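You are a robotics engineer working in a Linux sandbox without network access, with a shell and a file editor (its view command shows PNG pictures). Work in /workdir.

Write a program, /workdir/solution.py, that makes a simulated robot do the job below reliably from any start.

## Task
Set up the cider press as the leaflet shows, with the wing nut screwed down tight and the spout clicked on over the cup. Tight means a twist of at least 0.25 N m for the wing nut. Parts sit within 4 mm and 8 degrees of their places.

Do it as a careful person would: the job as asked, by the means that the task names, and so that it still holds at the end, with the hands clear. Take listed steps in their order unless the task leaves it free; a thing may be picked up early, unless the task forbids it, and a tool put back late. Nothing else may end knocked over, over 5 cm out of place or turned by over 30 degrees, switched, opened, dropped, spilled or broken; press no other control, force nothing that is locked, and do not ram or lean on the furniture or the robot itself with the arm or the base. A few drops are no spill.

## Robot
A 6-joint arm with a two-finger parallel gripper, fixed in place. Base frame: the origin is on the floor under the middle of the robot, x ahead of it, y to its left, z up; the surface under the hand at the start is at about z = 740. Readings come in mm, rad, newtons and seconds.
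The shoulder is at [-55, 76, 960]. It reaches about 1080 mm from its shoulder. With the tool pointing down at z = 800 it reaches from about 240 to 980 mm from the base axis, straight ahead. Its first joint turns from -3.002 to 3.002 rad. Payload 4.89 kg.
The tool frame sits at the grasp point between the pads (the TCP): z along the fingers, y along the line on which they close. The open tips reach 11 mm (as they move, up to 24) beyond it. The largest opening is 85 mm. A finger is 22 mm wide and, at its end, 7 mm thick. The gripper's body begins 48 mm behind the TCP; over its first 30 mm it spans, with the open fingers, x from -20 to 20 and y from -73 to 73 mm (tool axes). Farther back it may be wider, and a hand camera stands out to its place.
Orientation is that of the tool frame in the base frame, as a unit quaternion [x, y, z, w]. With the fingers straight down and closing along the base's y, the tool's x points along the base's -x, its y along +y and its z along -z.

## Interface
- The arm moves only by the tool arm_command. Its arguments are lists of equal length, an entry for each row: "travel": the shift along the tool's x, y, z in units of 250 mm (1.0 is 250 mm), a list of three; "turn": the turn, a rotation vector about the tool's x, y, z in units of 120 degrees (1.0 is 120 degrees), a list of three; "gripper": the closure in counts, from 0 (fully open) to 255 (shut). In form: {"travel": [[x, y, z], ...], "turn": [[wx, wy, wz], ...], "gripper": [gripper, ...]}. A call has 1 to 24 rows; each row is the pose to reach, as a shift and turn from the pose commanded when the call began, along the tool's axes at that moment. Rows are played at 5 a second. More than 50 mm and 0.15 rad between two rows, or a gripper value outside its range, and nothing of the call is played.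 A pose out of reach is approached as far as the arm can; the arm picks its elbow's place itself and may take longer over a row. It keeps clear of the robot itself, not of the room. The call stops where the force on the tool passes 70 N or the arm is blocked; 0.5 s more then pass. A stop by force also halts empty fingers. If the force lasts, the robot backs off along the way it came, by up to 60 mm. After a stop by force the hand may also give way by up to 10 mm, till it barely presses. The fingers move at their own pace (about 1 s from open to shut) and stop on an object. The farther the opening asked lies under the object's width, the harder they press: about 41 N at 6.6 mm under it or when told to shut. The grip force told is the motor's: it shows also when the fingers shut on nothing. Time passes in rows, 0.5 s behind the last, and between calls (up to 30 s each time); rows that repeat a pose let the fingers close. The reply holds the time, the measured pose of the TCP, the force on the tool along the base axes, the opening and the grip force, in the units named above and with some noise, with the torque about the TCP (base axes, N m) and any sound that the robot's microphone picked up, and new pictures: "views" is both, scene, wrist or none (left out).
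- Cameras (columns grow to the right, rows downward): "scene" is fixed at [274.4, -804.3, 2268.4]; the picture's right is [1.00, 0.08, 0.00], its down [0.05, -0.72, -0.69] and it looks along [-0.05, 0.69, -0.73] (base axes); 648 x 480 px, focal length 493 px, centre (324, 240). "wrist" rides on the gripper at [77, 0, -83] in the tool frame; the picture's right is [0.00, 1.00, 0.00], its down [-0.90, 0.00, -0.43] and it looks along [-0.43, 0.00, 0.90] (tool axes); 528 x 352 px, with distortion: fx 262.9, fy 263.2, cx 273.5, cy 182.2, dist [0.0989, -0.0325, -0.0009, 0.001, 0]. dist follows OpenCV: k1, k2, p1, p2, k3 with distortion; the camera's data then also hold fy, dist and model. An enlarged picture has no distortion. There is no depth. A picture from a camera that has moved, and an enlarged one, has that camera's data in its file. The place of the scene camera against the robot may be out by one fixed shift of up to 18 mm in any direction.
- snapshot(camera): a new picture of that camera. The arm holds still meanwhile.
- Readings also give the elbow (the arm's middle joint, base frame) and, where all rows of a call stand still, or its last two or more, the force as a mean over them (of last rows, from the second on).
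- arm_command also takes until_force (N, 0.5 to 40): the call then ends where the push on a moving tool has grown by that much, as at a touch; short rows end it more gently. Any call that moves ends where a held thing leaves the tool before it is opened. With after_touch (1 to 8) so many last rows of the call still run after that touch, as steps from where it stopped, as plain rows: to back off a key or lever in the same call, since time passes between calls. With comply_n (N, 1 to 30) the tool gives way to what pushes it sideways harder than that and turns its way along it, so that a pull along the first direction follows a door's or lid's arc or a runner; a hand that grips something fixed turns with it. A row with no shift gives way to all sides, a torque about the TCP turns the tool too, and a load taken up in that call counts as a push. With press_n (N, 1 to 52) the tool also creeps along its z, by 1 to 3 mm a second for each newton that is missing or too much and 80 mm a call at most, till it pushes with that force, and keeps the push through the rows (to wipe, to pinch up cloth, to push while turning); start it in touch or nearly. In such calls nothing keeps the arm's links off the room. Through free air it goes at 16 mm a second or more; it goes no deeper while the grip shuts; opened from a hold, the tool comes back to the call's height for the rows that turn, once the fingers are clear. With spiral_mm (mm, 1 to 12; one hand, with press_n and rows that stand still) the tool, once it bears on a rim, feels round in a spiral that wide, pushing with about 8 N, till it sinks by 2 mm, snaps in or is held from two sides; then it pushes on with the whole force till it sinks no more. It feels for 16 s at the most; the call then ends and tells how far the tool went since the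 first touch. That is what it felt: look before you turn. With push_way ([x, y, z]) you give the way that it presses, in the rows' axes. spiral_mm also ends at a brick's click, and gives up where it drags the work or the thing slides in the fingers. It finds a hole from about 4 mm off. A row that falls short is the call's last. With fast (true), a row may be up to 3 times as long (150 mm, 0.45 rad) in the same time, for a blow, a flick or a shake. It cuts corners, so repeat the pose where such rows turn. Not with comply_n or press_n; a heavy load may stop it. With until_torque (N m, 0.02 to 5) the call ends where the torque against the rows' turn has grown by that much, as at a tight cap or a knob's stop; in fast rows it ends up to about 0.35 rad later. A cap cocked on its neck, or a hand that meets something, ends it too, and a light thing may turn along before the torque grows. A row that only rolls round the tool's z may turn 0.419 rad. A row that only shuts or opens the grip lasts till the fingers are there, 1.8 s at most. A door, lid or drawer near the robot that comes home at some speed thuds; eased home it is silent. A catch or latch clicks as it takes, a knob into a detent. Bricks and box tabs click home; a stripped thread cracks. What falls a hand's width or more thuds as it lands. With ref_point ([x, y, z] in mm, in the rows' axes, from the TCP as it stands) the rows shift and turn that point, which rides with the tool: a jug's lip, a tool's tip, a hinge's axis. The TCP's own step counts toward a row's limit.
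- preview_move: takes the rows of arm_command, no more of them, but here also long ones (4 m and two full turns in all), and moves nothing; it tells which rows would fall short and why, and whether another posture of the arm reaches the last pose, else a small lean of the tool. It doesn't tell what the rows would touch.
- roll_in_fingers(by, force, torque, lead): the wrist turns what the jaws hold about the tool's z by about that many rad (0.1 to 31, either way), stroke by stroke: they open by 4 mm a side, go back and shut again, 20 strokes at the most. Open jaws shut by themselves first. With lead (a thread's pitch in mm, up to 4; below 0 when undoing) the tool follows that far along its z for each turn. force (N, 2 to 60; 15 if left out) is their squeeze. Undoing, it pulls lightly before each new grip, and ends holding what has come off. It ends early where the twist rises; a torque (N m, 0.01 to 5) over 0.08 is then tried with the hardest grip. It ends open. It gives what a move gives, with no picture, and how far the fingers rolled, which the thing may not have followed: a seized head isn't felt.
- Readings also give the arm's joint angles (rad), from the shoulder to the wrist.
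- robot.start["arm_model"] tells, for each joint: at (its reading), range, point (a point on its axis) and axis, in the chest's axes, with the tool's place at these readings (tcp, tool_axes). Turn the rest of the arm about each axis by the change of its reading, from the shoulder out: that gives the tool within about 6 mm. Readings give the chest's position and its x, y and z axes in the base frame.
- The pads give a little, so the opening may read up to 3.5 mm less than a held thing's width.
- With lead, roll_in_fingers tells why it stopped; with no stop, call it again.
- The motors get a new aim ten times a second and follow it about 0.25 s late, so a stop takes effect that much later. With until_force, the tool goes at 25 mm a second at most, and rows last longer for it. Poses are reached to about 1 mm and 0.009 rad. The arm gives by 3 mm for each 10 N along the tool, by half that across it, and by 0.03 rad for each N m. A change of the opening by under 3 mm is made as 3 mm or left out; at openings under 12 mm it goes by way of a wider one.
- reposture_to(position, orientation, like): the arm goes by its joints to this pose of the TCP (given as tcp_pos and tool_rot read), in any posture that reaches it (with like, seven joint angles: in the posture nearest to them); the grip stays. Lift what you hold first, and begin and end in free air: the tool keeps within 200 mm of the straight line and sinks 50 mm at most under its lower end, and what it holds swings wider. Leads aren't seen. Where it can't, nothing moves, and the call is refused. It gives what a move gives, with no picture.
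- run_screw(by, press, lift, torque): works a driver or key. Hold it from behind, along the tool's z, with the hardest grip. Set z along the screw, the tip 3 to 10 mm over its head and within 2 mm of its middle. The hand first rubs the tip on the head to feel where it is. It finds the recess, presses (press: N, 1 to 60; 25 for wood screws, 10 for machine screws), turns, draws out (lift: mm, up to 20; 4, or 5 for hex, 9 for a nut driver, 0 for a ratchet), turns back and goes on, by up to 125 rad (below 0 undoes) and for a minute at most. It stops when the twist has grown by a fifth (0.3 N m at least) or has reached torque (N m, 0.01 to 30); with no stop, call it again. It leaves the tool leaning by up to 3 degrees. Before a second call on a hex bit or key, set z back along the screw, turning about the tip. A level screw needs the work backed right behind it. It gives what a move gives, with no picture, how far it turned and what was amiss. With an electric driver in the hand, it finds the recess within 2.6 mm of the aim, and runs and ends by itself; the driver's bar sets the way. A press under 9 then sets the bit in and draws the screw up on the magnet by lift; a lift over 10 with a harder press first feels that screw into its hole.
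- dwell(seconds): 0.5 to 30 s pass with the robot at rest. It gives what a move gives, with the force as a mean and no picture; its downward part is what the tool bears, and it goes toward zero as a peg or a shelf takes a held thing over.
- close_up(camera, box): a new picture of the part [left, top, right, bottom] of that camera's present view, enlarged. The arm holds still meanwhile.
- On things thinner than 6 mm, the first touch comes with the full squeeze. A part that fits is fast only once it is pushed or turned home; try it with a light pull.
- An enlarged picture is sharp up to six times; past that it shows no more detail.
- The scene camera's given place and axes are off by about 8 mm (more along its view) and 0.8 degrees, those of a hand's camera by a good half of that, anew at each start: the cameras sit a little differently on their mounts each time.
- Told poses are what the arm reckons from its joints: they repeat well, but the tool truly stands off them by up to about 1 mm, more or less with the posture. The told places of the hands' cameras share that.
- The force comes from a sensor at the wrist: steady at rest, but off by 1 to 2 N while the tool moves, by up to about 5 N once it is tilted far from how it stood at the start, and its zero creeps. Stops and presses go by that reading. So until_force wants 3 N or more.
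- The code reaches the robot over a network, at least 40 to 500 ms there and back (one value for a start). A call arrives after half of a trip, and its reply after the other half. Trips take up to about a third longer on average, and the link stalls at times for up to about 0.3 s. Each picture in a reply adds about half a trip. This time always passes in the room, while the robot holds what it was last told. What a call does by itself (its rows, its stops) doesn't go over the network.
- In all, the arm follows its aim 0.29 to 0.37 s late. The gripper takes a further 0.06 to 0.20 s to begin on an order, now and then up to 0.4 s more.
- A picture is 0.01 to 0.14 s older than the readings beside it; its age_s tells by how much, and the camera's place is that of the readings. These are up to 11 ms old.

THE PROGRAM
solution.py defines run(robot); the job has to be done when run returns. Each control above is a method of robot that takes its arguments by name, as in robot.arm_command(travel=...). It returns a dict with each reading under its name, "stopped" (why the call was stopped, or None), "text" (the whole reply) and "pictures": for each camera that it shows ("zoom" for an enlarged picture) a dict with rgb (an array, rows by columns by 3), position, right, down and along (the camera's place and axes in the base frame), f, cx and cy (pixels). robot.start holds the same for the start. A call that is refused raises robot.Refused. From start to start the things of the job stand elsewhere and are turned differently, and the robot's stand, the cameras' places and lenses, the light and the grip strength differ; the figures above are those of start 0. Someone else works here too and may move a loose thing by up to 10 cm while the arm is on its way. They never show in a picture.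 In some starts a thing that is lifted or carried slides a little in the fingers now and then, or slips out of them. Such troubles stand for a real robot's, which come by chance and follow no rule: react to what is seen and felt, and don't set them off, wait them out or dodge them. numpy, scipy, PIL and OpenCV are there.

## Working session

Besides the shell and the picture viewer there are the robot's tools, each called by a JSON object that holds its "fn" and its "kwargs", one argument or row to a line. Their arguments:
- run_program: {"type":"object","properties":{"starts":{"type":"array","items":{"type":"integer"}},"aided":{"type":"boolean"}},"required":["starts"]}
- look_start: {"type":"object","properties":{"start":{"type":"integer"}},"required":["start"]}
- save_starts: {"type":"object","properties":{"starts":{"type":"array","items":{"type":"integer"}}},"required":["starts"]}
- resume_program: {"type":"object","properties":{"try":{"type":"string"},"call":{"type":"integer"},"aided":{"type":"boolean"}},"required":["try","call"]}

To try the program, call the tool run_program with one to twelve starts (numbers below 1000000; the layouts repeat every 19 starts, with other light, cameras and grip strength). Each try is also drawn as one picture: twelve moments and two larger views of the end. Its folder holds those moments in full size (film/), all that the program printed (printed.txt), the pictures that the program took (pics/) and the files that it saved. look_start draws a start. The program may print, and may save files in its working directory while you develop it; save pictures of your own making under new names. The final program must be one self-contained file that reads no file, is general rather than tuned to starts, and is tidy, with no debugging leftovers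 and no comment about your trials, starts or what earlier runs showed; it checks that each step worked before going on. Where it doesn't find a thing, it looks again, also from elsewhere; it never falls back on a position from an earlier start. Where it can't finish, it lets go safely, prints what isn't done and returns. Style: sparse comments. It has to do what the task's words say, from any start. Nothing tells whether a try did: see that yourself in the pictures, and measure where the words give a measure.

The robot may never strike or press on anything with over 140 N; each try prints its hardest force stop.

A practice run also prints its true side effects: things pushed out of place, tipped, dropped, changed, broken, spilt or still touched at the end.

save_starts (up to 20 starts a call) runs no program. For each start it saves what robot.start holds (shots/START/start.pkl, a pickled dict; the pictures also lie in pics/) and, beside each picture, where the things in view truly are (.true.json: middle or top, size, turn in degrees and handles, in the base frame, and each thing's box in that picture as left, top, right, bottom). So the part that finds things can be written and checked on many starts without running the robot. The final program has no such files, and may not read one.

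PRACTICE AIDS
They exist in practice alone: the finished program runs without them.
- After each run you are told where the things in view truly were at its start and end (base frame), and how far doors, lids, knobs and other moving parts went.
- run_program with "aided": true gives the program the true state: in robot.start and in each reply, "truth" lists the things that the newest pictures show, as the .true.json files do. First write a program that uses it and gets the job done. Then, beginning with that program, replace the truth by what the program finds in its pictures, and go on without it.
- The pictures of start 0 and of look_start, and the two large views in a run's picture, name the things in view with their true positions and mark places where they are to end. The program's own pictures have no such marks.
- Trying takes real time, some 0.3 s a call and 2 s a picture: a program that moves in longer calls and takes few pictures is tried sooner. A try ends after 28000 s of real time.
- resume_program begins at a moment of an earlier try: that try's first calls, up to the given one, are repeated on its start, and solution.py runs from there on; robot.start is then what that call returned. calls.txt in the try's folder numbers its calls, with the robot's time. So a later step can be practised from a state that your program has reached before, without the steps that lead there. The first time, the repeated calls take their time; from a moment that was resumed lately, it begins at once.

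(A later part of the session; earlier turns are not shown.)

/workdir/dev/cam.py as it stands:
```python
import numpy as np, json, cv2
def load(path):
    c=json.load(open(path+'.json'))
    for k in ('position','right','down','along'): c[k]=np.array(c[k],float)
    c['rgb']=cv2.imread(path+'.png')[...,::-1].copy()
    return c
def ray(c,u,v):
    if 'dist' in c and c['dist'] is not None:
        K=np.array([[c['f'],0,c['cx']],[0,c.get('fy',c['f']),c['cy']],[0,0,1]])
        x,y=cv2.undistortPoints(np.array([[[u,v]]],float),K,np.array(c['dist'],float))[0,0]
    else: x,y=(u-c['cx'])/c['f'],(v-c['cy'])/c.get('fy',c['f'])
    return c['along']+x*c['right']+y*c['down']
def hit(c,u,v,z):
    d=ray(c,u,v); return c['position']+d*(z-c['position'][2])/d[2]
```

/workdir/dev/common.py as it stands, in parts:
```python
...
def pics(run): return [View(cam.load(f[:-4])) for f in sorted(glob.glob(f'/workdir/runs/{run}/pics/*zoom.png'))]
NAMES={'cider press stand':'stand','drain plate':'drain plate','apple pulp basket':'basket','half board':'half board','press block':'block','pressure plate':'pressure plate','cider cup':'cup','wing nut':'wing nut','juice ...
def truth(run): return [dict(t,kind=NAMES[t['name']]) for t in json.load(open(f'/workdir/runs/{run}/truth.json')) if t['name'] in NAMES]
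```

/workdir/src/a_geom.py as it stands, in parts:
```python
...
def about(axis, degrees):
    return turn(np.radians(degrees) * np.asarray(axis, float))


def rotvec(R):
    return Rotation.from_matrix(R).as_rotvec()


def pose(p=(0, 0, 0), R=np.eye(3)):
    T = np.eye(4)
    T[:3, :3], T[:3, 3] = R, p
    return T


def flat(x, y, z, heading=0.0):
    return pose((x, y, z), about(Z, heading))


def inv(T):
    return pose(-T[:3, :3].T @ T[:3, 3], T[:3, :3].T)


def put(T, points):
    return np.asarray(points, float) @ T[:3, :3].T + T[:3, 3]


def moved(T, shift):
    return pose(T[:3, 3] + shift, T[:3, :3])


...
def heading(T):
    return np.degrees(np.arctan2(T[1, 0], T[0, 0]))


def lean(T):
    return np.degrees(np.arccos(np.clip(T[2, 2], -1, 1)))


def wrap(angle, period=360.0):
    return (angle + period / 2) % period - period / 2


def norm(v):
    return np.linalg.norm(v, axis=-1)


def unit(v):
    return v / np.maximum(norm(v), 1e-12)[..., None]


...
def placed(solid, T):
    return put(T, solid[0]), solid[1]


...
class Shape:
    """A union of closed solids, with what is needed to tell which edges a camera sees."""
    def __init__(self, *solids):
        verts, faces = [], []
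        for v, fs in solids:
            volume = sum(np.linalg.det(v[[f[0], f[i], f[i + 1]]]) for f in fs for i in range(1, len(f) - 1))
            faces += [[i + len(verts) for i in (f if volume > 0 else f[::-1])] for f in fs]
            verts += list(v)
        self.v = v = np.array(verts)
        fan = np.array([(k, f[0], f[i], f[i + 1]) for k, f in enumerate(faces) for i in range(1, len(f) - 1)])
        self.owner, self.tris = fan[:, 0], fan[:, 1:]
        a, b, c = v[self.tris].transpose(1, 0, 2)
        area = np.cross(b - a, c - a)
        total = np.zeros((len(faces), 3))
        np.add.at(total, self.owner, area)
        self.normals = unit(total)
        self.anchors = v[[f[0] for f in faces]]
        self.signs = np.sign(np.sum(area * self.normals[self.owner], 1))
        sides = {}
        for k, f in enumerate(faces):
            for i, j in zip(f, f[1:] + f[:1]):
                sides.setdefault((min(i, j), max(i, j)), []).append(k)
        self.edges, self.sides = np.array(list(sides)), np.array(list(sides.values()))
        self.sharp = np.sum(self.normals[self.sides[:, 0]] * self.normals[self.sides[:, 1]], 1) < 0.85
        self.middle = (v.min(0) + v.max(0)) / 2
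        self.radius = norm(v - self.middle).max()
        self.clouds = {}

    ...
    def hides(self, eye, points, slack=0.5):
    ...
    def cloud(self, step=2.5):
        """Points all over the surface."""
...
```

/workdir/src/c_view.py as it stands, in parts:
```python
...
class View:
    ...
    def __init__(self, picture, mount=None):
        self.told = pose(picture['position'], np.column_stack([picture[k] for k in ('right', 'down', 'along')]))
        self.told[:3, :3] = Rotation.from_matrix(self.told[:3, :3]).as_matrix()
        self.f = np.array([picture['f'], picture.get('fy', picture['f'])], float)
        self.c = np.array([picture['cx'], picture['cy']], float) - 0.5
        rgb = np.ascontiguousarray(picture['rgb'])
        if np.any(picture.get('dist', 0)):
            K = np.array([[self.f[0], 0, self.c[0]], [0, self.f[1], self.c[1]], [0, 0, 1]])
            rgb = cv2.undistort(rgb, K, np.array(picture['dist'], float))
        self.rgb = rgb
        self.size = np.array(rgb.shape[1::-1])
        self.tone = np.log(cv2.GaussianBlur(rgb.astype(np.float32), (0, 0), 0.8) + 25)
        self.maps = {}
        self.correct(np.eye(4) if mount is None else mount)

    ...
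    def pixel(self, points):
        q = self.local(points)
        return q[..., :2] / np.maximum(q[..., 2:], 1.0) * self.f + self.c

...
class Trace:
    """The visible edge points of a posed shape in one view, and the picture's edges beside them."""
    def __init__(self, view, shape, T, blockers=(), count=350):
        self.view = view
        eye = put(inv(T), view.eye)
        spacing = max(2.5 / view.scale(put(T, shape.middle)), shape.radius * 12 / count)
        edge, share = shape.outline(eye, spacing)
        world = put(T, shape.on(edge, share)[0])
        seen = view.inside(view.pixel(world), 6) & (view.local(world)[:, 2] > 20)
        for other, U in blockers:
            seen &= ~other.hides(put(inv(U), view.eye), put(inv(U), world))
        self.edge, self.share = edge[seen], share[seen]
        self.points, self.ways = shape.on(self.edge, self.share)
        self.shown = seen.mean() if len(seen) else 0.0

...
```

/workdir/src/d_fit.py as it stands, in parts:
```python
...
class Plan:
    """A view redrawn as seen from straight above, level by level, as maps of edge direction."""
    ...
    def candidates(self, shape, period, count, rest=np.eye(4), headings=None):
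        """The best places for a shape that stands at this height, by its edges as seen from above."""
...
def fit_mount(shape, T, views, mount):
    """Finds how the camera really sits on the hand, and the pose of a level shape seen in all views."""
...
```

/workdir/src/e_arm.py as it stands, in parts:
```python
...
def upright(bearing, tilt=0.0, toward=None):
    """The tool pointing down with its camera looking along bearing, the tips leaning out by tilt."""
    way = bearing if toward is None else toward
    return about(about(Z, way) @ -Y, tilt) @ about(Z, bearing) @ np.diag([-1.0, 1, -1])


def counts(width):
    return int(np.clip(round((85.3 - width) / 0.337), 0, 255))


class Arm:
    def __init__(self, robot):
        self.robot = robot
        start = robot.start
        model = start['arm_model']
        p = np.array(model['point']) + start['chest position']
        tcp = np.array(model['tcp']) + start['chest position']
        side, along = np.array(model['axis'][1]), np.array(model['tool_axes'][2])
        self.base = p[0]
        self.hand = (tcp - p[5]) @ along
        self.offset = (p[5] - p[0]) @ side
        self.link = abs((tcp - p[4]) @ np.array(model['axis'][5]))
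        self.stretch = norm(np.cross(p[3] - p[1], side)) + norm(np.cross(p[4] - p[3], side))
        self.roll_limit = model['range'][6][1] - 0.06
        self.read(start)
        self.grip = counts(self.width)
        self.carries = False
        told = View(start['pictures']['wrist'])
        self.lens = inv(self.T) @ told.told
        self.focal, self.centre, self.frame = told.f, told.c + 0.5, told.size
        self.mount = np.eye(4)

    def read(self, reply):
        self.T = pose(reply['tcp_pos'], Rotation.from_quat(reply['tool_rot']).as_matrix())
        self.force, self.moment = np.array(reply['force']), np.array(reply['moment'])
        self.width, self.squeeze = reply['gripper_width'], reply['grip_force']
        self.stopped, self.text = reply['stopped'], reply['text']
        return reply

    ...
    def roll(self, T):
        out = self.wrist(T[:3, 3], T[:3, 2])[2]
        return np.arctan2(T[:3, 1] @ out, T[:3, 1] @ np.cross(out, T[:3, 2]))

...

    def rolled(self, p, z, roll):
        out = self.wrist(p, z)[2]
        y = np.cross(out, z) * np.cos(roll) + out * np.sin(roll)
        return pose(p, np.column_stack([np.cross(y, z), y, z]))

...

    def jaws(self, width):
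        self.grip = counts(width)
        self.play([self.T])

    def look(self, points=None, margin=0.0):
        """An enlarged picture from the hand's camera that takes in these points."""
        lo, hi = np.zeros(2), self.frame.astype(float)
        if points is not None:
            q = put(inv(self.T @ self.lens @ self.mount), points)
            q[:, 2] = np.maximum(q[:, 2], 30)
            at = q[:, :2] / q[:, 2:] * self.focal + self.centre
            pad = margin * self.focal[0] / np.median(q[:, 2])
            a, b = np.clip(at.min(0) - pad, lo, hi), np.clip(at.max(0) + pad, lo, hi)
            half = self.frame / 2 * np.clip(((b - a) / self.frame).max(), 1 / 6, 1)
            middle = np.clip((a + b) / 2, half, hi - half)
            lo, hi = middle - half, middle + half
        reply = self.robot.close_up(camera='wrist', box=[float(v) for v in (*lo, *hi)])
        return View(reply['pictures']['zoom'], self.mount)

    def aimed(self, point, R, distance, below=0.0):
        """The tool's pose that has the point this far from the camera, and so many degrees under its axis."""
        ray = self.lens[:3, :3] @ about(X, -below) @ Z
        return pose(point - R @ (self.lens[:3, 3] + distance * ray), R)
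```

View /tmp/a.png

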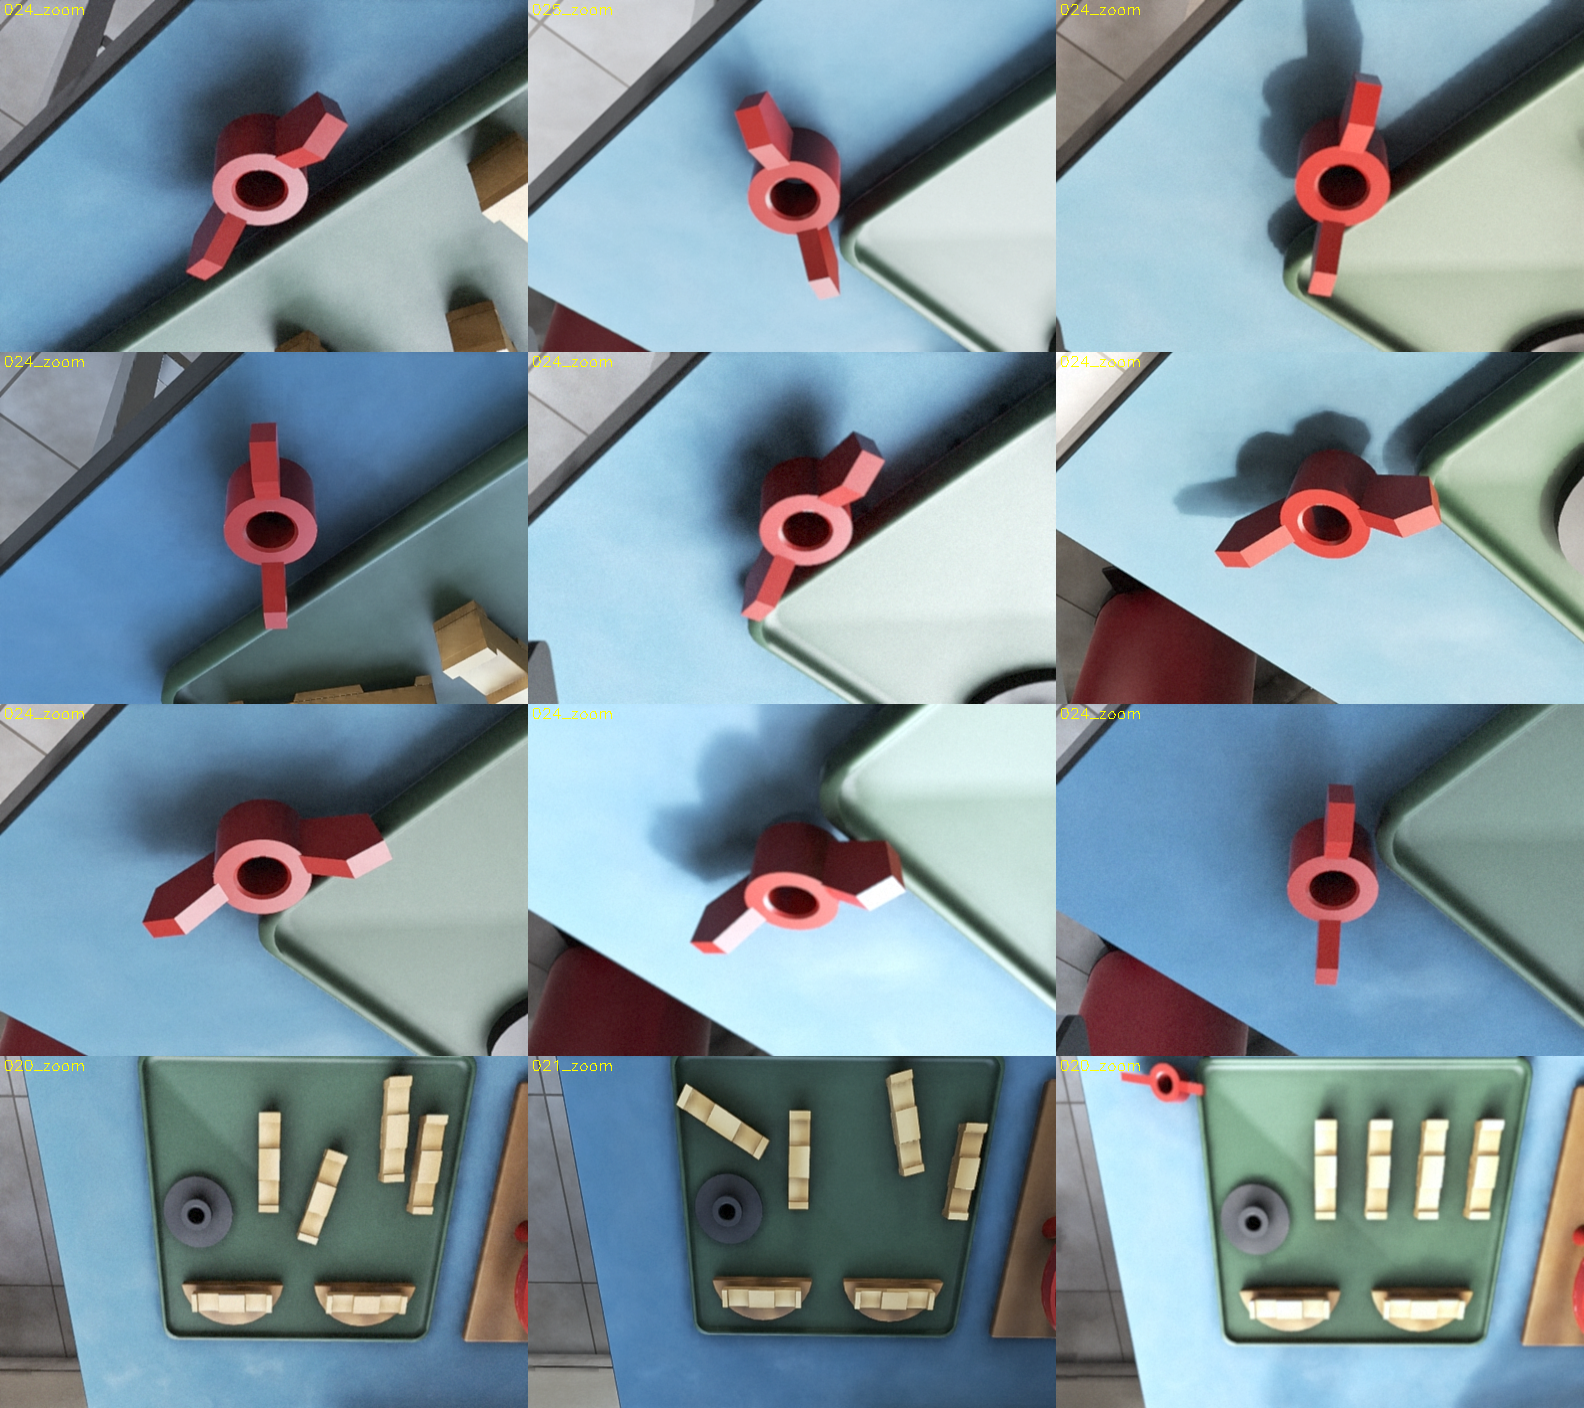

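```bash
cd /workdir; cat > src/e_hand.py <<'E'


# ---------------------------------------------------------------- hand

def tip_reach(width):
    """How far the fingertips stand beyond the TCP at this opening."""
    return np.sqrt(57.5 ** 2 - (37 - (85.4 - min(width, 85.4)) / 2) ** 2) - 33


def finger_boxes(width):
    e, y = tip_reach(width), width / 2
    one = [(-11, 11, y, y + 7, e - 38, e), (-7.5, 7.5, y, y + 13.5, e - 40, e - 6),
           (-15, 15, y, y + 34, e - 55, e - 39), (-20, 20, min(y, 12), y + 22, -50, e - 43),
           (-15, 15, y, min(y + 46, 75), -50, e - 53)]
    return one + [(a, b, -d, -c, f, g) for a, b, c, d, f, g in one]


BODY = [(-20, 20, -73, 73, -95, -48), (-55, -30, -17, 17, -125, -85),
        (64, 90, -15, 15, -115, -84), (76, 100, -15, 15, -122, -95), (30, 80, -15, 15, -132, -104)]


def fingers_shape(width):
    return Shape(*[box(*b) for b in finger_boxes(width + 1)])


def hand_corners(T, width):
    boxes = finger_boxes(width) + BODY
    return put(T, [p for b in boxes for p in itertools.product(b[:2], b[2:4], b[4:])])


def clearance(T, width, points):
    """The least distance from the hand at pose T to these points."""
    q = put(inv(T), points).astype(np.float32)
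    q = q[(np.abs(q[:, 0] - 20) < 100) & (np.abs(q[:, 1]) < 95) & (q[:, 2] < 45)]
    if not len(q):
        return 20.0
    least = np.maximum(norm(q[:, :2]) - np.where(q[:, 2] > -150, 39, 58), q[:, 2] + 92).min()
    boxes = np.float32(finger_boxes(width) + BODY)
    out = np.maximum(boxes[:, None, ::2] - q, q - boxes[:, None, 1::2])
    return float(min(20, least, (norm(np.maximum(out, 0)) + np.minimum(out.max(2), 0)).min()))


def grip(centre, bearing, tilt, tip, width):
    """The tool's pose in a part's frame. The jaws close across bearing on that width, the pads' ends are
    centred over centre, and their lowest corner is at the height tip."""
    R = upright(bearing, tilt)
    end = np.array([*centre, tip + 11 * abs(np.sin(np.radians(tilt)))])
    return pose(end - tip_reach(width) * R[:, 2], R)
E
cat > /tmp/t4.py <<'E'
exec(open('/workdir/dev/common.py').read())
SEATS=[('drain plate',flat(0,0,67)),('basket',flat(0,0,71)),('half board',flat(0,0,127.5)),('half board',flat(0,0,127.5,180)),
('block',flat(24,0,147.5,90)),('block',flat(-24,0,147.5,90)),('block',flat(0,24,161.5)),('block',flat(0,-24,161.5)),('pressure plate',flat(0,0,183.5)),('wing nut',flat(0,0,203.5)),('cup',flat(0,RING_Y,13)),('spout',flat(0,-99,63.2))]
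def obst(i): return np.vstack([SHAPES['stand'].cloud()]+[put(T,SHAPES[k].cloud()) for k,T in SEATS[:i]])
def table(i,centres,bearings,tilts,tips,w,op):
    P=obst(i); k,T=SEATS[i]; print(k,len(P))
    for b in bearings:
      for tip in tips:
        print(' bearing',b,'tip',tip,'  tilts',tilts)
        for c in centres:
            print('   ',str(c).ljust(12),np.array([min(clearance(T@grip(c,b,t,tip,w),x,P) for x in (w,w+op)) for t in tilts]).round(1))
t0=time.time()
table(0,[(u,0) for u in(-6,-4,-2,0,3)],[0],[25,30,33,36,40],[5],21,6)
table(1,[(u,57) for u in(0,)],[0],[-30,-25,-20,-10,0,10,20,25,30],[57.5],6,8)
table(3,[(u,24) for u in(0,5,10,15,20,25)],[0,180],[-35,-30,-25,-20,-15,-10,0,10,15,20,25,30,35],[15.5],18,5)
table(5,[(u,0) for u in(10,15,20,25,30)],[0,180],[-35,-30,-25,-20,-15,-10,0,10,15,20,25,30,35],[9.5],18,5)
table(7,[(u,0) for u in(10,15,20,25,30)],[0,180],[-35,-30,-25,-20,-15,-10,0,10,15,20,25,30,35],[9.5],18,5)
table(8,[(0,0)],[0],[-30,-20,0,20,30],[8.5],28,8)
table(10,[(0,0)],[90,-90],[-30,-20,0,20,30],[20],55,10)
table(11,[(0,u) for u in (0,2,4,6,8)],[90,-90],[-30,-20,-10,0,10,20,30],[15.5],28,6)
print(time.time()-t0)
E
python3 /tmp/t4.py
```

```text
drain plate 8788
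 bearing 0 tip 5   tilts [25, 30, 33, 36, 40]
    (-6, 0)      [-3.2  3.5  3.5  3.5  3.5]
    (-4, 0)      [-5.   3.5  3.5  3.5  3.5]
    (-2, 0)      [-5.9  2.2  3.5  3.5  3.5]
    (0, 0)       [-7.6  0.7  3.5  3.5  3.5]
    (3, 0)       [-10.2  -1.7   3.5   3.5   3.5]
basket 11382
 bearing 0 tip 57.5   tilts [-30, -25, -20, -10, 0, 10, 20, 25, 30]
    (0, 57)      [  7.2   2.9  -0.4 -12.  -20.  -12.   -0.4   2.9   7.2]
half board 17727
 bearing 0 tip 15.5   tilts [-35, -30, -25, -20, -15, -10, 0, 10, 15, 20, 25, 30, 35]
    (0, 24)      [ -4.6  -5.4  -5.9  -8.2 -10.1 -10.3 -10.4 -10.3 -10.1  -8.2  -5.9  -5.4  -4.6]
    (5, 24)      [ -2.6  -3.5  -3.7  -4.3  -8.2 -10.1 -10.4 -10.1 -10.3 -10.1  -8.3  -6.   -6. ]
    (10, 24)     [ -0.8  -1.   -1.   -1.   -4.   -7.7 -10.4 -10.2 -10.3 -10.1 -10.1  -8.9  -6. ]
    (15, 24)     [  1.5   0.8   1.    0.6   0.2  -3.6  -9.9 -10.1 -10.6 -10.5 -10.1 -10.1  -9.5]
    (20, 24)     [  1.4   1.4   1.3   1.3   1.4   0.9  -7.  -10.1 -10.6 -10.6 -10.7 -10.1 -10.1]
    (25, 24)     [ -0.7  -0.7  -0.7  -0.7  -0.7  -0.7  -2.  -10.1 -10.6 -10.6 -10.6 -10.7 -10.1]
 bearing 180 tip 15.5   tilts [-35, -30, -25, -20, -15, -10, 0, 10, 15, 20, 25, 30, 35]
    (0, 24)      [ -4.6  -5.4  -5.9  -8.2 -10.1 -10.3 -10.4 -10.3 -10.1  -8.2  -5.9  -5.4  -4.6]
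    (5, 24)      [ -6.   -6.   -8.3 -10.1 -10.3 -10.1 -10.4 -10.1  -8.2  -4.3  -3.7  -3.5  -2.6]
    (10, 24)     [ -6.   -8.9 -10.1 -10.1 -10.3 -10.2 -10.4  -7.7  -4.   -1.   -1.   -1.   -0.8]
    (15, 24)     [ -9.5 -10.1 -10.1 -10.5 -10.6 -10.1  -9.9  -3.6   0.2   0.6   1.    0.8   1.5]
    (20, 24)     [-10.1 -10.1 -10.7 -10.6 -10.6 -10.1  -7.    0.9   1.4   1.3   1.3   1.4   1.4]
    (25, 24)     [-10.1 -10.7 -10.6 -10.6 -10.6 -10.1  -2.   -0.7  -0.7  -0.7  -0.7  -0.7  -0.7]
block 18832
 bearing 0 tip 9.5   tilts [-35, -30, -25, -20, -15, -10, 0, 10, 15, 20, 25, 30, 35]
    (10, 0)      [ -0.3  -1.   -1.   -1.   -3.8  -7.9 -10.8 -10.8 -10.8 -10.8 -10.8  -9.1  -6.1]
    (15, 0)      [  1.5   1.1   0.6   0.7   0.1  -3.5 -10.8 -10.8 -10.8 -10.8 -10.8 -10.7  -9. ]
    (20, 0)      [  1.6   1.5   1.5   1.6   1.5   1.   -7.  -10.8 -10.8 -10.8 -10.8 -10.8 -10.1]
    (25, 0)      [  1.8   2.    2.2   2.2   2.1   2.   -2.  -10.8 -10.8 -10.8 -10.8 -10.7 -10.8]
    (30, 0)      [  4.6   4.5   4.3   3.9   3.4   2.8   1.5  -7.7 -10.8 -10.8 -10.8 -10.8 -10.5]
 bearing 180 tip 9.5   tilts [-35, -30, -25, -20, -15, -10, 0, 10, 15, 20, 25, 30, 35]
    (10, 0)      [ -6.1  -9.1 -10.8 -10.8 -10.8 -10.8 -10.8  -7.9  -3.8  -1.   -1.   -1.   -0.3]
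    (15, 0)      [ -9.  -10.7 -10.8 -10.8 -10.8 -10.8 -10.8  -3.5   0.1   0.7   0.6   1.1   1.5]
    (20, 0)      [-10.1 -10.8 -10.8 -10.8 -10.8 -10.8  -7.    1.    1.5   1.6   1.5   1.5   1.6]
    (25, 0)      [-10.8 -10.7 -10.8 -10.8 -10.8 -10.8  -2.    2.    2.1   2.2   2.2   2.    1.8]
    (30, 0)      [-10.5 -10.8 -10.8 -10.8 -10.8  -7.7   1.5   2.8   3.4   3.9   4.3   4.5   4.6]
block 19606
 bearing 0 tip 9.5   tilts [-35, -30, -25, -20, -15, -10, 0, 10, 15, 20, 25, 30, 35]
    (10, 0)      [-1.  -0.9 -1.  -1.  -2.2 -5.8 -9.4 -9.1 -8.5 -8.  -7.9 -7.1 -6. ]
    (15, 0)      [ 1.3  1.1  0.8  0.6  0.6 -2.2 -9.2 -9.9 -9.6 -9.2 -8.4 -8.  -7.7]
    (20, 0)      [  1.6   1.8   1.7   1.6   1.5   0.8  -6.2  -9.9 -10.5 -10.8 -10.3  -9.5  -8.6]
    (25, 0)      [  1.8   2.    2.2   2.2   2.1   2.   -2.   -8.7 -10.4 -10.8 -10.8 -10.8 -10.8]
    (30, 0)      [  4.6   4.5   4.3   3.9   3.4   2.8   1.5  -5.3  -8.6 -10.8 -10.8 -10.8 -10.8]
 bearing 180 tip 9.5   tilts [-35, -30, -25, -20, -15, -10, 0, 10, 15, 20, 25, 30, 35]
    (10, 0)      [-6.  -7.1 -7.9 -8.  -8.5 -9.1 -9.4 -5.8 -2.2 -1.  -1.  -0.9 -1. ]
    (15, 0)      [-7.7 -8.  -8.4 -9.2 -9.6 -9.9 -9.2 -2.2  0.6  0.6  0.8  1.1  1.3]
    (20, 0)      [ -8.6  -9.5 -10.3 -10.8 -10.5  -9.9  -6.2   0.8   1.5   1.6   1.7   1.8   1.6]
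    (25, 0)      [-10.8 -10.8 -10.8 -10.8 -10.4  -8.7  -2.    2.    2.1   2.2   2.2   2.    1.8]
    (30, 0)      [-10.8 -10.8 -10.8 -10.8  -8.6  -5.3   1.5   2.8   3.4   3.9   4.3   4.5   4.6]
pressure plate 19993
 bearing 0 tip 8.5   tilts [-30, -20, 0, 20, 30]
    (0, 0)       [7. 7. 7. 7. 7.]
cup 22256
 bearing 90 tip 20   tilts [-30, -20, 0, 20, 30]
    (0, 0)       [-55.2 -25.    9.3  15.8  15.7]
 bearing -90 tip 20   tilts [-30, -20, 0, 20, 30]
    (0, 0)       [ 15.7  15.8  -8.9 -25.  -55.2]
spout 23937
 bearing 90 tip 15.5   tilts [-30, -20, -10, 0, 10, 20, 30]
    (0, 0)       [-35.2 -12.4  -9.2   1.3   4.    6.4   8.3]
    (0, 2)       [-36.9 -12.4 -10.5   1.3   3.6   5.7   7.3]
    (0, 4)       [-38.6 -11.9 -10.5   1.3   3.3   5.    6.3]
    (0, 6)       [-38.7 -13.1 -10.4   1.3   1.5   3.7   5.3]
    (0, 8)       [-38.8 -15.  -10.3  -0.7  -0.4   2.9   4.3]
 bearing -90 tip 15.5   tilts [-30, -20, -10, 0, 10, 20, 30]
    (0, 0)       [  8.3   6.4   4.   -9.3 -13.6 -13.9 -35.2]
    (0, 2)       [  7.3   5.7   3.6 -10.4 -13.9 -14.  -36.9]
    (0, 4)       [  6.3   5.    3.  -12.  -13.7 -13.9 -38.6]
    (0, 6)       [  5.3   3.7   1.1 -11.2 -13.4 -13.7 -38.7]
    (0, 8)       [  4.3   2.9  -0.7 -12.9 -13.4 -15.  -38.8]
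4.144906997680664
```

```bash
cd /workdir; python3 - <<'E'
s=open('src/a_geom.py').read()
s=s.replace('''        verts, faces = [], []
        for v, fs in solids:''','''        self.solids = solids
        verts, faces = [], []
        for v, fs in solids:''')
open('src/a_geom.py','w').write(s)

s=open('src/e_arm.py').read()
a=s.index('    def rolled('); b=s.index('    def jaws(')
s=s[:a]+'''    def within_reach(self, T):
        """The pose, drawn in toward the base or out from it as far as the arm needs."""
        way = unit((T[:3, 3] - self.base) * [1, 1, 0]) * (-1 if norm(T[:2, 3]) > 600 else 1)
        shifts = (moved(T, way * d) for d in range(0, 240, 3))
        return T if abs(self.roll(T)) > self.roll_limit else next((U for U in shifts if self.spare(U) > 0), T)

    def between(self, A, B, step=45.0, free=False):
        """Rows from A to B. The hand turns about the vertical, the way round that the wrist allows."""
        D = B[:3, :3] @ A[:3, :3].T
        twist = np.arctan2(D[1, 0] - D[0, 1], D[0, 0] + D[1, 1])
        swing = rotvec(D @ turn(-twist * Z))
        if abs(twist) > 0.3:
            allowed = np.arctan2(*B[1::-1, 3]) - np.arctan2(*A[1::-1, 3]) + self.roll(A) - self.roll(B)
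            twist = allowed + wrap(twist - allowed, 2 * np.pi)
        shift = B[:3, 3] - A[:3, 3]
        n = int(max(norm(shift) / step, (abs(twist) + norm(swing)) / 0.135) * (5 if free else 1)) + 1
        poses = [pose(A[:3, 3] + shift * s, turn(swing * s) @ turn(twist * s * Z) @ A[:3, :3])
                 for s in np.arange(1, n) / n] + [B]
        if not free:
            return poses
        poses = [self.within_reach(T) for T in poses[:-1]] + [B]
        rows = [A]
        for T, ahead in zip(poses, poses[1:]):
            D = inv(rows[-1]) @ ahead
            if norm(D[:3, 3]) > step or norm(rotvec(D[:3, :3])) > 0.135:
                rows.append(T)
        return rows[1:] + [B]

    def play(self, poses, **options):
        while poses:
            steps = [inv(self.T) @ T for T in poses[:24]]
            steps = list(itertools.takewhile(lambda D: norm(rotvec(D[:3, :3])) < 1.7, steps))
            poses = poses[len(steps):]
            self.read(self.robot.arm_command(
                travel=[(D[:3, 3] / 250).tolist() for D in steps],
                turn=[(rotvec(D[:3, :3]) / np.radians(120)).tolist() for D in steps],
                gripper=[self.grip] * len(steps), **options))
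            if self.stopped:
                return False
        return True

    def go(self, *targets, step=45.0, free=False, **options):
        rows, last = [], self.T
        for T in targets:
            rows += self.between(last, T, step, free)
            last = T
        return self.play(rows + [last], **options)

'''+s[b:]
s=s.replace("        self.carries = False\n","")
open('src/e_arm.py','w').write(s)
E
cat > src/f_job.py <<'E'


# ---------------------------------------------------------------- the job

class Trouble(Exception):
    pass


class Thing:
    def __init__(self, kind, T, score=0.0):
        self.kind, self.T, self.score, self.shape = kind, T, score, SHAPES[kind]

    @property
    def middle(self):
        return put(self.T, self.shape.middle)

    def cloud(self):
        return put(self.T, self.shape.cloud())


# The leaflet's steps: the part, its seat in the stand's frame, and the height at which it first meets something.
STEPS = [('drain plate', flat(0, 0, 67), POST_TOP), ('basket', flat(0, 0, 71), POST_TOP),
         ('half board', flat(0, 0, 127.5), 146), ('half board', flat(0, 0, 127.5, 180), 146),
         ('block', flat(24, 0, 147.5, 90), 155.5), ('block', flat(-24, 0, 147.5, 90), 155.5),
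         ('block', flat(0, 24, 161.5), 169.5), ('block', flat(0, -24, 161.5), 169.5),
         ('pressure plate', flat(0, 0, 183.5), POST_TOP), ('wing nut', flat(0, 0, 203.5), POST_TOP),
         ('cup', flat(0, RING_Y, 13), 17.3), ('spout', flat(0, -99, 63.2), 77.4)]
TRAY_FLOOR = 6.0
SURE = 0.42


def grips(kind):
    """Ways to hold a part: (cost, tool pose in the part's frame, width held, least opening)."""
    ways = []

    def add(cost, centre, bearing, tilt, tip, width, gap):
        ways.append((cost, grip(centre, bearing, tilt, tip, width), width, width + gap))

    if kind == 'drain plate':
        add(0, (0, 0), 0, 33, 5.2, 21, 8)
    elif kind == 'basket':
        for angle, flip, tilt in itertools.product((54, 72, 90, 108, 126), (90, -90), (-28, 28)):
            add(0.1 * (tilt > 0), 57 * about(Z, angle)[:2, 0], angle + flip, tilt, 57.6, 5.8, 10)
    elif kind in ('half board', 'block'):
        y, tip, along = (24, 15.2, 18) if kind == 'half board' else (0, 9.7, 24)
        for side, bearing, tilt in itertools.product((1, -1), (0, 180), (18, 26, 34, 42)):
            low = (side > 0) == (bearing == 180)
            add(tilt / 40 + 0.5 * low, (side * along, y), bearing, tilt if low else -tilt, tip, 18.1, 5)
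    elif kind == 'pressure plate':
        for tilt in (0, -12, 12, -24, 24, -36):
            add(abs(tilt) / 30, (0, 0), 0, tilt, 8.5, 28.1, 8)
    elif kind == 'wing nut':
        for tilt in (0, -12, 12, -24, 24):
            add(abs(tilt) / 6, (0, 0), 90, tilt, 14, 74.4, 10)
    elif kind == 'cup':
        for tilt in (0, 12, -12, 24, -24):
            add(abs(tilt) / 30, (0, 0), 0, tilt, 21, 55.2, 10)
    else:
        for bearing, tilt in ((90, 0), (90, 10), (-90, -10), (90, 20), (-90, -20)):
            add(abs(tilt) / 30, (0, 3), bearing, tilt, 15.7, 28, 8)
    return ways


def alike(kind, T):
    """The poses that a part can't be told from."""
    return [T @ flat(0, 0, 0, a) for a in range(0, 360, PERIOD[kind] or 15)]


class Job:
    def __init__(self, robot):
        self.arm = Arm(robot)
        self.stand = flat(650, 250, 740)
        self.press = SHAPES['stand']
        self.things, self.fitted, self.held, self.false = [], [], None, []

    @property
    def table(self):
        return self.stand[2, 3]

    # ------------------------------------------------------------ moving

    def raised(self, T, height):
        points = hand_corners(T, self.arm.width)
        if self.held:
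            points = np.vstack([points, put(T @ self.held.T, self.held.shape.v)])
        return self.arm.within_reach(moved(T, Z * max(0, self.table + height - points[:, 2].min())))

    def travel(self, T):
        """Up, across above everything, and down to T."""
        arm, high = self.arm, POST_TOP + 25
        for _ in range(3):
            D = inv(arm.T) @ T
            if norm(T[:2, 3] - arm.T[:2, 3]) < 12 and norm(rotvec(D[:3, :3])) < 0.15:
                arm.go(T)
            else:
                arm.go(self.raised(arm.T, 90), self.raised(arm.T, high), self.raised(T, high), self.raised(T, 90), T,
                       free=True)
            if arm.stopped:
                note('stopped', arm.text)
                arm.go(moved(arm.T, 30 * Z))
            elif norm(arm.T[:3, 3] - T[:3, 3]) < 4:
                return
        raise Trouble('the arm could not get to where it had to be')

    def vantage(self, point, distance, bearing, tilt=-12.0, below=-10.0):
        """Brings the camera to look at a point, leaning as much as the arm's reach calls for."""
        outward = np.cross(unit((point - self.arm.base) * [1, 1, 0]), Z)
        for extra, turned in itertools.product((0, 6, -6, 12, -12, 18, 24, 30, 36, 44), (0, 25, -25)):
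            T = self.arm.aimed(point, about(outward, extra) @ upright(bearing + turned, tilt), distance, below)
            if self.arm.spare(T) > 5 and abs(self.arm.roll(T)) < 2.8:
                return self.travel(T)
        self.travel(self.raised(self.arm.aimed(point, upright(0, 15), distance, below), POST_TOP + 25))

    # ------------------------------------------------------------ seeing

    def in_the_way(self, but=()):
        """What may hide things from the camera."""
        shapes = [(fingers_shape(self.arm.width), self.arm.T), (self.press, self.stand)]
        shapes += [(t.shape, t.T) for t in self.things if t.kind != 'tray']
        if self.held:
            shapes.append((self.held.shape, self.arm.T @ self.held.T))
        return [(shape, T) for shape, T in shapes if not any(T is U or shape is U for U in but)]

    def look(self, points=None, margin=0.0):
        view = self.arm.look(points, margin)
        view.blockers = self.in_the_way([self.press] + [t.T for t in self.things])
        return view

    def others(self, but=None):
        shapes = [(self.press, self.stand)] + [(t.shape, t.T) for t in self.things if t.kind != 'tray']
        return [(shape, T) for shape, T in shapes if T is not but]

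    def spot_stand(self, view, doubt=4.0):
        found = [fit(self.press, T, [view], (doubt, doubt, doubt * 0.7, 0.3, 0.3, 2), count=600)
                 for T, _ in Plan(view, self.table, 4.0).candidates(self.press, 360, 2)]
        T, score = max(found, key=lambda f: f[1])
        note('spot stand', T[:3, 3], heading(T), score)
        if score > SURE:
            self.stand = flat(*T[:2, 3], self.table, heading(T))
        return score > SURE

    def find_stand(self):
        for x, y in ((0, 0), (0, 120), (0, -120), (-100, 300), (50, -350), (-250, 0), (-400, 400), (0, -600)):
            self.vantage(self.stand[:3, 3] + [x, y, 0], 560, heading(self.stand) + 90 if self.fitted else 20, below=-12)
            if self.spot_stand(self.look(put(self.stand, self.press.v) + [x, y, 0], 170)):
                return
        raise Trouble('the press stand was not found')

    def calibrate(self):
        """Looks at the stand from all round, which tells how the camera sits on the hand."""
        stations = [(0, 0, 330), (180, 0, 330), (90, 25, 360), (45, -15, 380), (-90, -5, 260)]
        for _ in range(4):
            self.find_stand()
            views = []
            for bearing, tilt, distance in stations:
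                self.vantage(put(self.stand, [0, -15, 90]), distance, heading(self.stand) + bearing, tilt, -8)
                view = self.look(put(self.stand, self.press.v), 14)
                T, score = fit(self.press, self.stand, [view], (7, 7, 5, 0.6, 0.6, 1.2), count=600)
                note('calibration view', score)
                if score < SURE:
                    break
                views.append((view, T))
            else:
                T, mount, scores = fit_mount(self.press, self.stand, views, self.arm.mount)
                note('mount', mount[:3, 3], np.degrees(rotvec(mount[:3, :3])), T[:3, 3], heading(T), scores)
                if min(scores) > SURE:
                    self.stand, self.arm.mount = T, mount
                    return
        raise Trouble('the camera could not be set against the stand')

    def floor_at(self, point):
        on_tray = any(np.all(np.abs(put(inv(t.T), point)[:2]) < (138, 128)) for t in self.things if t.kind == 'tray')
        return self.table + TRAY_FLOOR * on_tray

    def missing(self, kind):
        total = 2 if kind == 'tray' else sum(step[0] == kind for step in STEPS)
        known = self.things + self.fitted + [self.held] * bool(self.held)
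        return total - sum(t.kind == kind for t in known)

    def taken(self, new):
        """Whether a find stands where something else is known to be."""
        if new.kind == 'tray':
            return any(t.kind == 'tray' and norm(t.middle - new.middle) < 240 for t in self.things)
        if any(t.kind == new.kind and norm(t.middle - new.middle) < 8 for t in self.false):
            return True
        outlines = [cv2.convexHull(put(T, shape.v)[:, :2].astype(np.float32)) for shape, T in self.others()]
        own = cv2.convexHull(put(new.T, new.shape.v)[:, :2].astype(np.float32))
        return any(cv2.intersectConvexConvex(own, o)[0] > 0.3 * cv2.contourArea(own) for o in outlines)

    def detect(self, views):
        """Adds the missing things that these views show, the large ones first."""
        plans = {}
        for kind in ('tray', 'basket', 'drain plate', 'half board', 'pressure plate', 'cup', 'block', 'wing nut', 'spout'):
            wanted, shape, found = self.missing(kind), SHAPES[kind], []
            cell, z = (4.0, self.table) if kind == 'tray' else (1.5, self.table + TRAY_FLOOR / 2)
            for view in views if wanted > 0 else []:
                plan = plans.setdefault((id(view), cell), None) or Plan(view, z, cell, extent=380)
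                plans[id(view), cell] = plan
                for T, merit in plan.candidates(shape, PERIOD[kind], wanted + 4):
                    new = Thing(kind, T)
                    if merit < 0.4 or self.taken(new) or any(norm(new.middle - t.middle) < 4 for t in found):
                        continue
                    if kind != 'tray':
                        T = moved(T, Z * (self.floor_at(new.middle) - z))
                    doubt = (3, 3, 0 if kind == 'tray' else 1, 0, 0, 3 * bool(PERIOD[kind]))
                    new.T, new.score = fit(shape, T, views, doubt, blockers=self.others())
                    found.append(new)
            for new in sorted(found, key=lambda t: -t.score):
                if new.score > SURE - 0.04 and self.missing(kind) > 0 and not self.taken(new):
                    note('found', kind, put(inv(self.stand), new.middle), new.score)
                    self.things.append(new)

    def survey(self, round_=0):
        """Looks over the table on both sides of the stand; each round from somewhere else."""
        bearing, x, y = [(90, 295, -60), (40, 330, 20), (140, 250, -130), (90, 0, -60), (90, 600, -60), (-60, 300, 60)][round_]
        for side in (-1, 1) if x else (1,):
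            self.vantage(put(self.stand, [side * x, y, 0]), 520, heading(self.stand) + bearing, -10, -13)
            tiles = [[[side * x + i * 215, y + j * 90 + k * 135, 10] for i in (-1, 1) for k in (-1, 1)] for j in (-1, 1)]
            self.detect([self.look(put(self.stand, tile)) for tile in tiles])

    def refit(self, thing, views, doubt=3.0):
        """Fits a loose thing anew: lying flat, or else propped on something."""
        yaw = doubt * bool(PERIOD[thing.kind])
        others = self.others(thing.T)
        level = flat(*thing.T[:2, 3], self.floor_at(thing.middle), heading(thing.T))
        T, score = fit(thing.shape, level, views, (doubt, doubt, 0.6, 0.2, 0.2, yaw), blockers=others)
        U, propped = fit(thing.shape, thing.T, views, (doubt, doubt, 2.5, 6, 6, yaw), blockers=others)
        note('refit', thing.kind, score, propped, lean(U), U[2, 3] - level[2, 3], T[:3, 3] - thing.T[:3, 3])
        thing.T, thing.score = (U, propped) if propped > score + 0.05 else (T, score)
        return thing.score > SURE

    def check_stand(self, view, doubt=1.5):
        T, score = fit(self.press, self.stand, [view], (doubt, doubt, 0.8, 0.15, 0.15, 0.6), count=1400)
        note('stand', T[:3, 3] - self.stand[:3, 3], heading(T), lean(T), score)
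        if score > SURE:
            self.stand = flat(*T[:2, 3], self.table, heading(T))
            return T

    # ------------------------------------------------------------ taking

    def press_cloud(self):
        return np.vstack([SHAPES['stand'].cloud()] + [t.cloud() for t in self.fitted])

    def room(self, T, widths, points, lifts=(0, 12, 30, 60)):
        """The least clearance on the way down to a pose."""
        points = points[norm(points[:, :2] - T[:2, 3]) < 230]
        least = min(hand_corners(T, w)[:, 2].min() for w in widths) - self.table
        for lift in lifts:
            for width in widths[:1] if lift else widths:
                if least > 0:
                    least = min(least, clearance(moved(T, lift * Z), width, points))
        return least

    def ease(self, T, lift):
        """A cost for how near a pose is to the arm's limits."""
        spare = min(self.arm.spare(T), self.arm.spare(moved(T, lift * Z)))
        return np.inf if spare < 0 else max(0, 1 - spare / 25) + 4 * max(0, abs(self.arm.roll(T)) - 2.4)

    def seating(self, kind, seat, entry, G, widths):
        """The best way round to seat a part that is held so: its cost and the seat."""
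        points, options = put(self.stand, self.press_cloud()), []
        for U in alike(kind, seat):
            T = self.stand @ U @ G
            backward = (self.stand[:3, :3].T @ -T[:3, 2])[1]
            camera = (self.stand[:3, :3].T @ T[:3, 0])[1]
            options.append((self.ease(T, entry - seat[2, 3] + 20) + 2 * max(0, backward) + 0.2 * camera, U))
        for cost, U in sorted(options, key=lambda o: o[0]):
            if cost < np.inf and self.room(self.stand @ U @ G, widths, points) > 0.4:
                return cost, U
        return np.inf, seat

    def plan(self, things, seat, entry):
        """The best part to take and the grip for it: (thing, tool pose in its frame, width, opening)."""
        kind, best = things[0].kind, (np.inf, None)
        for cost, G, width, opening in sorted(grips(kind), key=lambda g: g[0]):
            if cost > best[0]:
                break
            cost += self.seating(kind, seat, entry, G, (opening, width))[0]
            for thing in things if cost < best[0] else []:
                points = np.vstack([put(self.stand, self.press_cloud())] + [t.cloud() for t in self.things if t is not thing])
                for U in alike(kind, thing.T):
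                    T = U @ G
                    total = cost + self.ease(T, 45) + 0.1 * norm(rotvec(T[:3, :3] @ self.arm.T[:3, :3].T))
                    for wide in (min(85, opening + 6), opening):
                        if total < best[0]:
                            room = self.room(T, (wide, width), points)
                            tight = 0.3 * (wide == opening) + max(0, 1 - room / 5) + 50 * (room < 0.5) - min(0, room)
                            if total + tight < best[0]:
                                best = (total + tight, (thing, inv(thing.T) @ T, width, wide))
        note('plan', kind, best[0])
        return best[1]

    def close_look(self, thing, views):
        """Looks at a thing and its neighbours from where the hand is; forgets what is gone."""
        views.append(self.look(put(thing.T, thing.shape.v), 45 if not views else 12))
        if len(views) == 1:
            for t in [t for t in self.things if t is not thing and t.kind != 'tray']:
                if Trace(views[0], t.shape, t.T, self.others(t.T)).shown > 0.7 and not self.refit(t, views):
                    self.things.remove(t)
        if self.refit(thing, views[-1:]) and (len(views) == 1 or self.refit(thing, views, 1.0)):
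            return True
        self.things.remove(thing)
        self.vantage(thing.middle, 380, np.degrees(np.arctan2(*-self.arm.T[1::-1, 0])))
        self.detect([self.look([thing.middle], 150)])
        return False

    def take(self, kind, seat, entry):
        arm, rounds = self.arm, iter(range(6))
        for _ in range(14):
            things = [t for t in self.things if t.kind == kind]
            if not things:
                round_ = next(rounds, None)
                if round_ is None:
                    break
                arm.jaws(85)
                self.survey(round_)
                continue
            choice = self.plan(things, seat, entry)
            if not choice:
                raise Trouble(f'the {kind} is out of reach')
            thing, G, width, opening = choice
            arm.grip, views = counts(85), []
            self.travel(arm.within_reach(moved(thing.T @ G, 120 * Z)))
            if not self.close_look(thing, views):
                continue
            thing, G, width, opening = self.plan([thing], seat, entry) or choice
            self.travel(moved(thing.T @ G, 45 * Z))
            if not self.close_look(thing, views):
                continue
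            T = thing.T @ G
            arm.jaws(opening)
            if not arm.go(moved(T, 8 * Z), step=8, until_force=6) or not arm.go(T, step=2, until_force=5):
                note('touch on the way down', arm.T[:3, 3] - T[:3, 3], arm.force)
                if arm.T[2, 3] - T[2, 3] > 3:
                    arm.go(moved(arm.T, 45 * Z))
                    continue
                arm.go(moved(arm.T, Z))
            arm.jaws(max(0, width - 12))
            note('gripped', arm.width, arm.squeeze, arm.force, arm.T[:3, 3] - T[:3, 3])
            if -4 < arm.width - width < 2:
                self.things.remove(thing)
                self.held = Thing(kind, inv(G))
                self.widths = (grips(kind)[0][3], width)
                arm.go(moved(arm.T, 40 * Z), step=10)
                note('lifted', arm.width, arm.squeeze, arm.force, arm.moment)
                return
            arm.jaws(opening)
            arm.go(moved(arm.T, 45 * Z), step=15)
        raise Trouble(f'the {kind} could not be found and taken')

    # ------------------------------------------------------------ seating

    def check_held(self):
        held, T = self.held, self.arm.T
        view = self.look(put(T @ held.T, held.shape.v), 8)
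        view.blockers = view.blockers[:1]
        for doubt in ((1.5, 0.8, 1.5, 1.5, 2, 1.5), (5, 1, 5, 3, 10, 3)):
            U, score = fit(held.shape, T @ held.T, [view], doubt, T[:3, :3], count=600)
            D = inv(T) @ U
            note('held', D[:3, 3] - held.T[:3, 3], np.degrees(rotvec(D[:3, :3] @ held.T[:3, :3].T)), score)
            if score > SURE:
                held.T = D
                return True
        return False

    def line_up(self, seat, entry):
        """Brings the held part over its seat. Returns the tool's pose that puts it there."""
        arm, held = self.arm, self.held
        seat = self.seating(held.kind, seat, entry, inv(held.T), self.widths)[1]
        hover = (entry - seat[2, 3] + 14) * Z
        self.travel(moved(self.stand @ seat @ inv(held.T), hover))
        for _ in range(4):
            self.check_held()
            S = self.check_stand(self.look(put(self.stand, self.press.v), 10))
            if S is None:
                raise Trouble('stand lost')
            T = S @ seat @ inv(held.T)
            off = inv(arm.T @ held.T) @ moved(S @ seat, hover)
            note('off', off[:3, 3], np.degrees(rotvec(off[:3, :3])))
            arm.go(moved(T, hover))
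            if norm(off[:2, 3]) < 1.5 and norm(rotvec(off[:3, :3])) < 0.04:
                break
        return T, seat

    def lower(self, T, depth):
        """Lowers the hand by touch; depth is how far above T the part first meets something."""
        arm = self.arm
        legs = [(depth + 3, 5, 5), (max(depth - 8, 3), 1.5, 5), (4, 5, 7), (-3, 1, 5)]
        for height, step, force in legs:
            if arm.T[2, 3] - T[2, 3] > height + 0.5:
                done = arm.go(moved(T, height * Z), step=step, until_force=force)
                note('lower', height, arm.T[:3, 3] - T[:3, 3], arm.force, arm.moment, arm.stopped)
                if not done:
                    break
        return arm.T[2, 3] - T[2, 3]

    def let_go(self, lift):
        arm = self.arm
        arm.jaws(self.widths[0])
        self.held = None
        arm.go(moved(arm.T, 15 * Z), step=4)
        arm.go(moved(arm.T, lift * Z), step=25)

    def record(self, kind, seat):
        self.arm.jaws(85)
        view = self.look(put(self.stand @ seat, SHAPES[kind].v), 30)
        thing = Thing(kind, seat)
        self.fitted.append(thing)
        before = self.press
        self.press = Shape(*before.solids, *[placed(solid, seat) for solid in thing.shape.solids])
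        S = self.check_stand(view)
        S = self.stand if S is None else S
        T, score = fit(thing.shape, S @ seat, [view], (1.5, 1.5, 1.5, 2, 2, 2 * bool(PERIOD[kind])), blockers=[(before, S)])
        D = inv(S) @ T
        note('seated', kind, D[:3, 3] - seat[:3, 3], lean(D), wrap(heading(D) - heading(seat)), score)

    def step(self, kind, seat, entry):
        self.take(kind, seat, entry)
        T, seat = self.line_up(seat, entry)
        left = self.lower(T, entry - seat[2, 3])
        self.let_go(max(50, POST_TOP - seat[2, 3]))
        self.record(kind, seat)
E
python3 - <<'E'
s=open('/workdir/src/c_view.py').read()
s=s.replace("        self.maps = {}\n        self.correct","        self.maps, self.blockers = {}, []\n        self.correct")
s=s.replace('''        for other, U in blockers:
            seen &= ~other.hides(put(inv(U), view.eye), put(inv(U), world))''','''        for other, U in (*view.blockers, *blockers):
            seen[seen] = ~other.hides(put(inv(U), view.eye), put(inv(U), world[seen]))''')
open('/workdir/src/c_view.py','w').write(s)
E
cat > dev/hooks.py <<'E'
import glob,json,pickle,time,os
for f in sorted(glob.glob('/workdir/src/*.py')): exec(compile(open(f).read(),f,'exec'))
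np.set_printoptions(precision=2,suppress=True,linewidth=200)
STATE={'calls':0,'pic':0,'clock':0}
def note(*a):
    print('[%d p%d]'%(STATE['calls'],STATE['pic']),*[round(float(x),2) if isinstance(x,(float,np.floating)) else (np.array(x) if isinstance(x,list) else x) for x in a],flush=True)
class Spy:
    def __init__(s,r): s.r=r; s.start=r.start; s.Refused=r.Refused
    def __getattr__(s,n):
        f=getattr(s.r,n)
        def g(**k):
            STATE['calls']+=1; rep=f(**k)
            if n=='close_up': STATE['pic']+=1
            if 'truth' in rep and rep['truth']: STATE['truth']=rep['truth']
            with open('log.txt','a') as o: o.write('[%d] %s %s\n   %s\n'%(STATE['calls'],n,{a:b for a,b in k.items() if a not in('travel','turn','gripper')},rep['text'].replace('\n',' | ')[:700]))
            return rep
        return g
_fit=fit
def fit(shape,belief,views,doubt,axes=np.eye(3),blockers=(),count=350):
    T,sc=_fit(shape,belief,views,doubt,axes,blockers,count)
    v=views[-1]
    if not hasattr(v,'dbg'): v.dbg=STATE['pic']; v.items={}
    if sc>0.3 or len(v.items)==0: v.items[(id(shape),tuple(np.round(belief[:2,3]/15)))]=(shape,T,blockers)
    STATE['last']=v
    if STATE.get('drawn') is not None and STATE['drawn'] is not v: flush()
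    STATE['drawn']=v
    return T,sc
def flush():
    v=STATE.get('drawn')
    if v is None: return
    im=(255*(v.rgb/255.)**0.8).astype(np.uint8)[...,::-1].copy()
    for sh,T,bl in v.items.values():
        t=Trace(v,sh,T,bl,count=600)
        for p in v.pixel(put(T,t.points)): cv2.circle(im,tuple(np.round(p*8).astype(int)),4,(0,255,0),-1,cv2.LINE_AA,3)
    cv2.imwrite('fit_%03d.jpg'%v.dbg,im)
def save(job,name):
    r=job.arm.robot; job.arm.robot=None
    pickle.dump((dict(job.arm.__dict__),job.stand,[(t.kind,t.T,t.score) for t in job.things],[(t.kind,t.T) for t in job.fitted],job.held and (job.held.kind,job.held.T),getattr(job,'widths',None)),open(name+'.pkl','wb')); job.arm.robot=r
    note('CHECKPOINT',name)
def load(robot,path):
    a,stand,things,fitted,held,widths=pickle.load(open(path,'rb'))
    job=Job.__new__(Job); job.arm=Arm.__new__(Arm); job.arm.__dict__.update(a); job.arm.robot=robot
    job.stand=stand; job.things=[Thing(*t) for t in things]; job.fitted=[Thing(*t) for t in fitted]; job.held=held and Thing(*held); job.false=[]; job.widths=widths
    job.press=Shape(*SHAPES['stand'].solids,*[placed(s,t.T) for t in job.fitted for s in t.shape.solids])
    job.arm.read(robot.dwell(seconds=0.5))
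    return job
E
cat > solution.py <<'E'
exec(open('/workdir/dev/hooks.py').read())
def run(robot):
    job=Job(Spy(robot))
    try:
        job.calibrate(); job.survey(); save(job,'s0')
        for i,st in enumerate(STEPS[:9]):
            job.step(*st); save(job,'s%d'%(i+1))
    finally: flush()
E
python3 -c "exec(open('/workdir/dev/hooks.py').read())"
```

```text
(no output)
```

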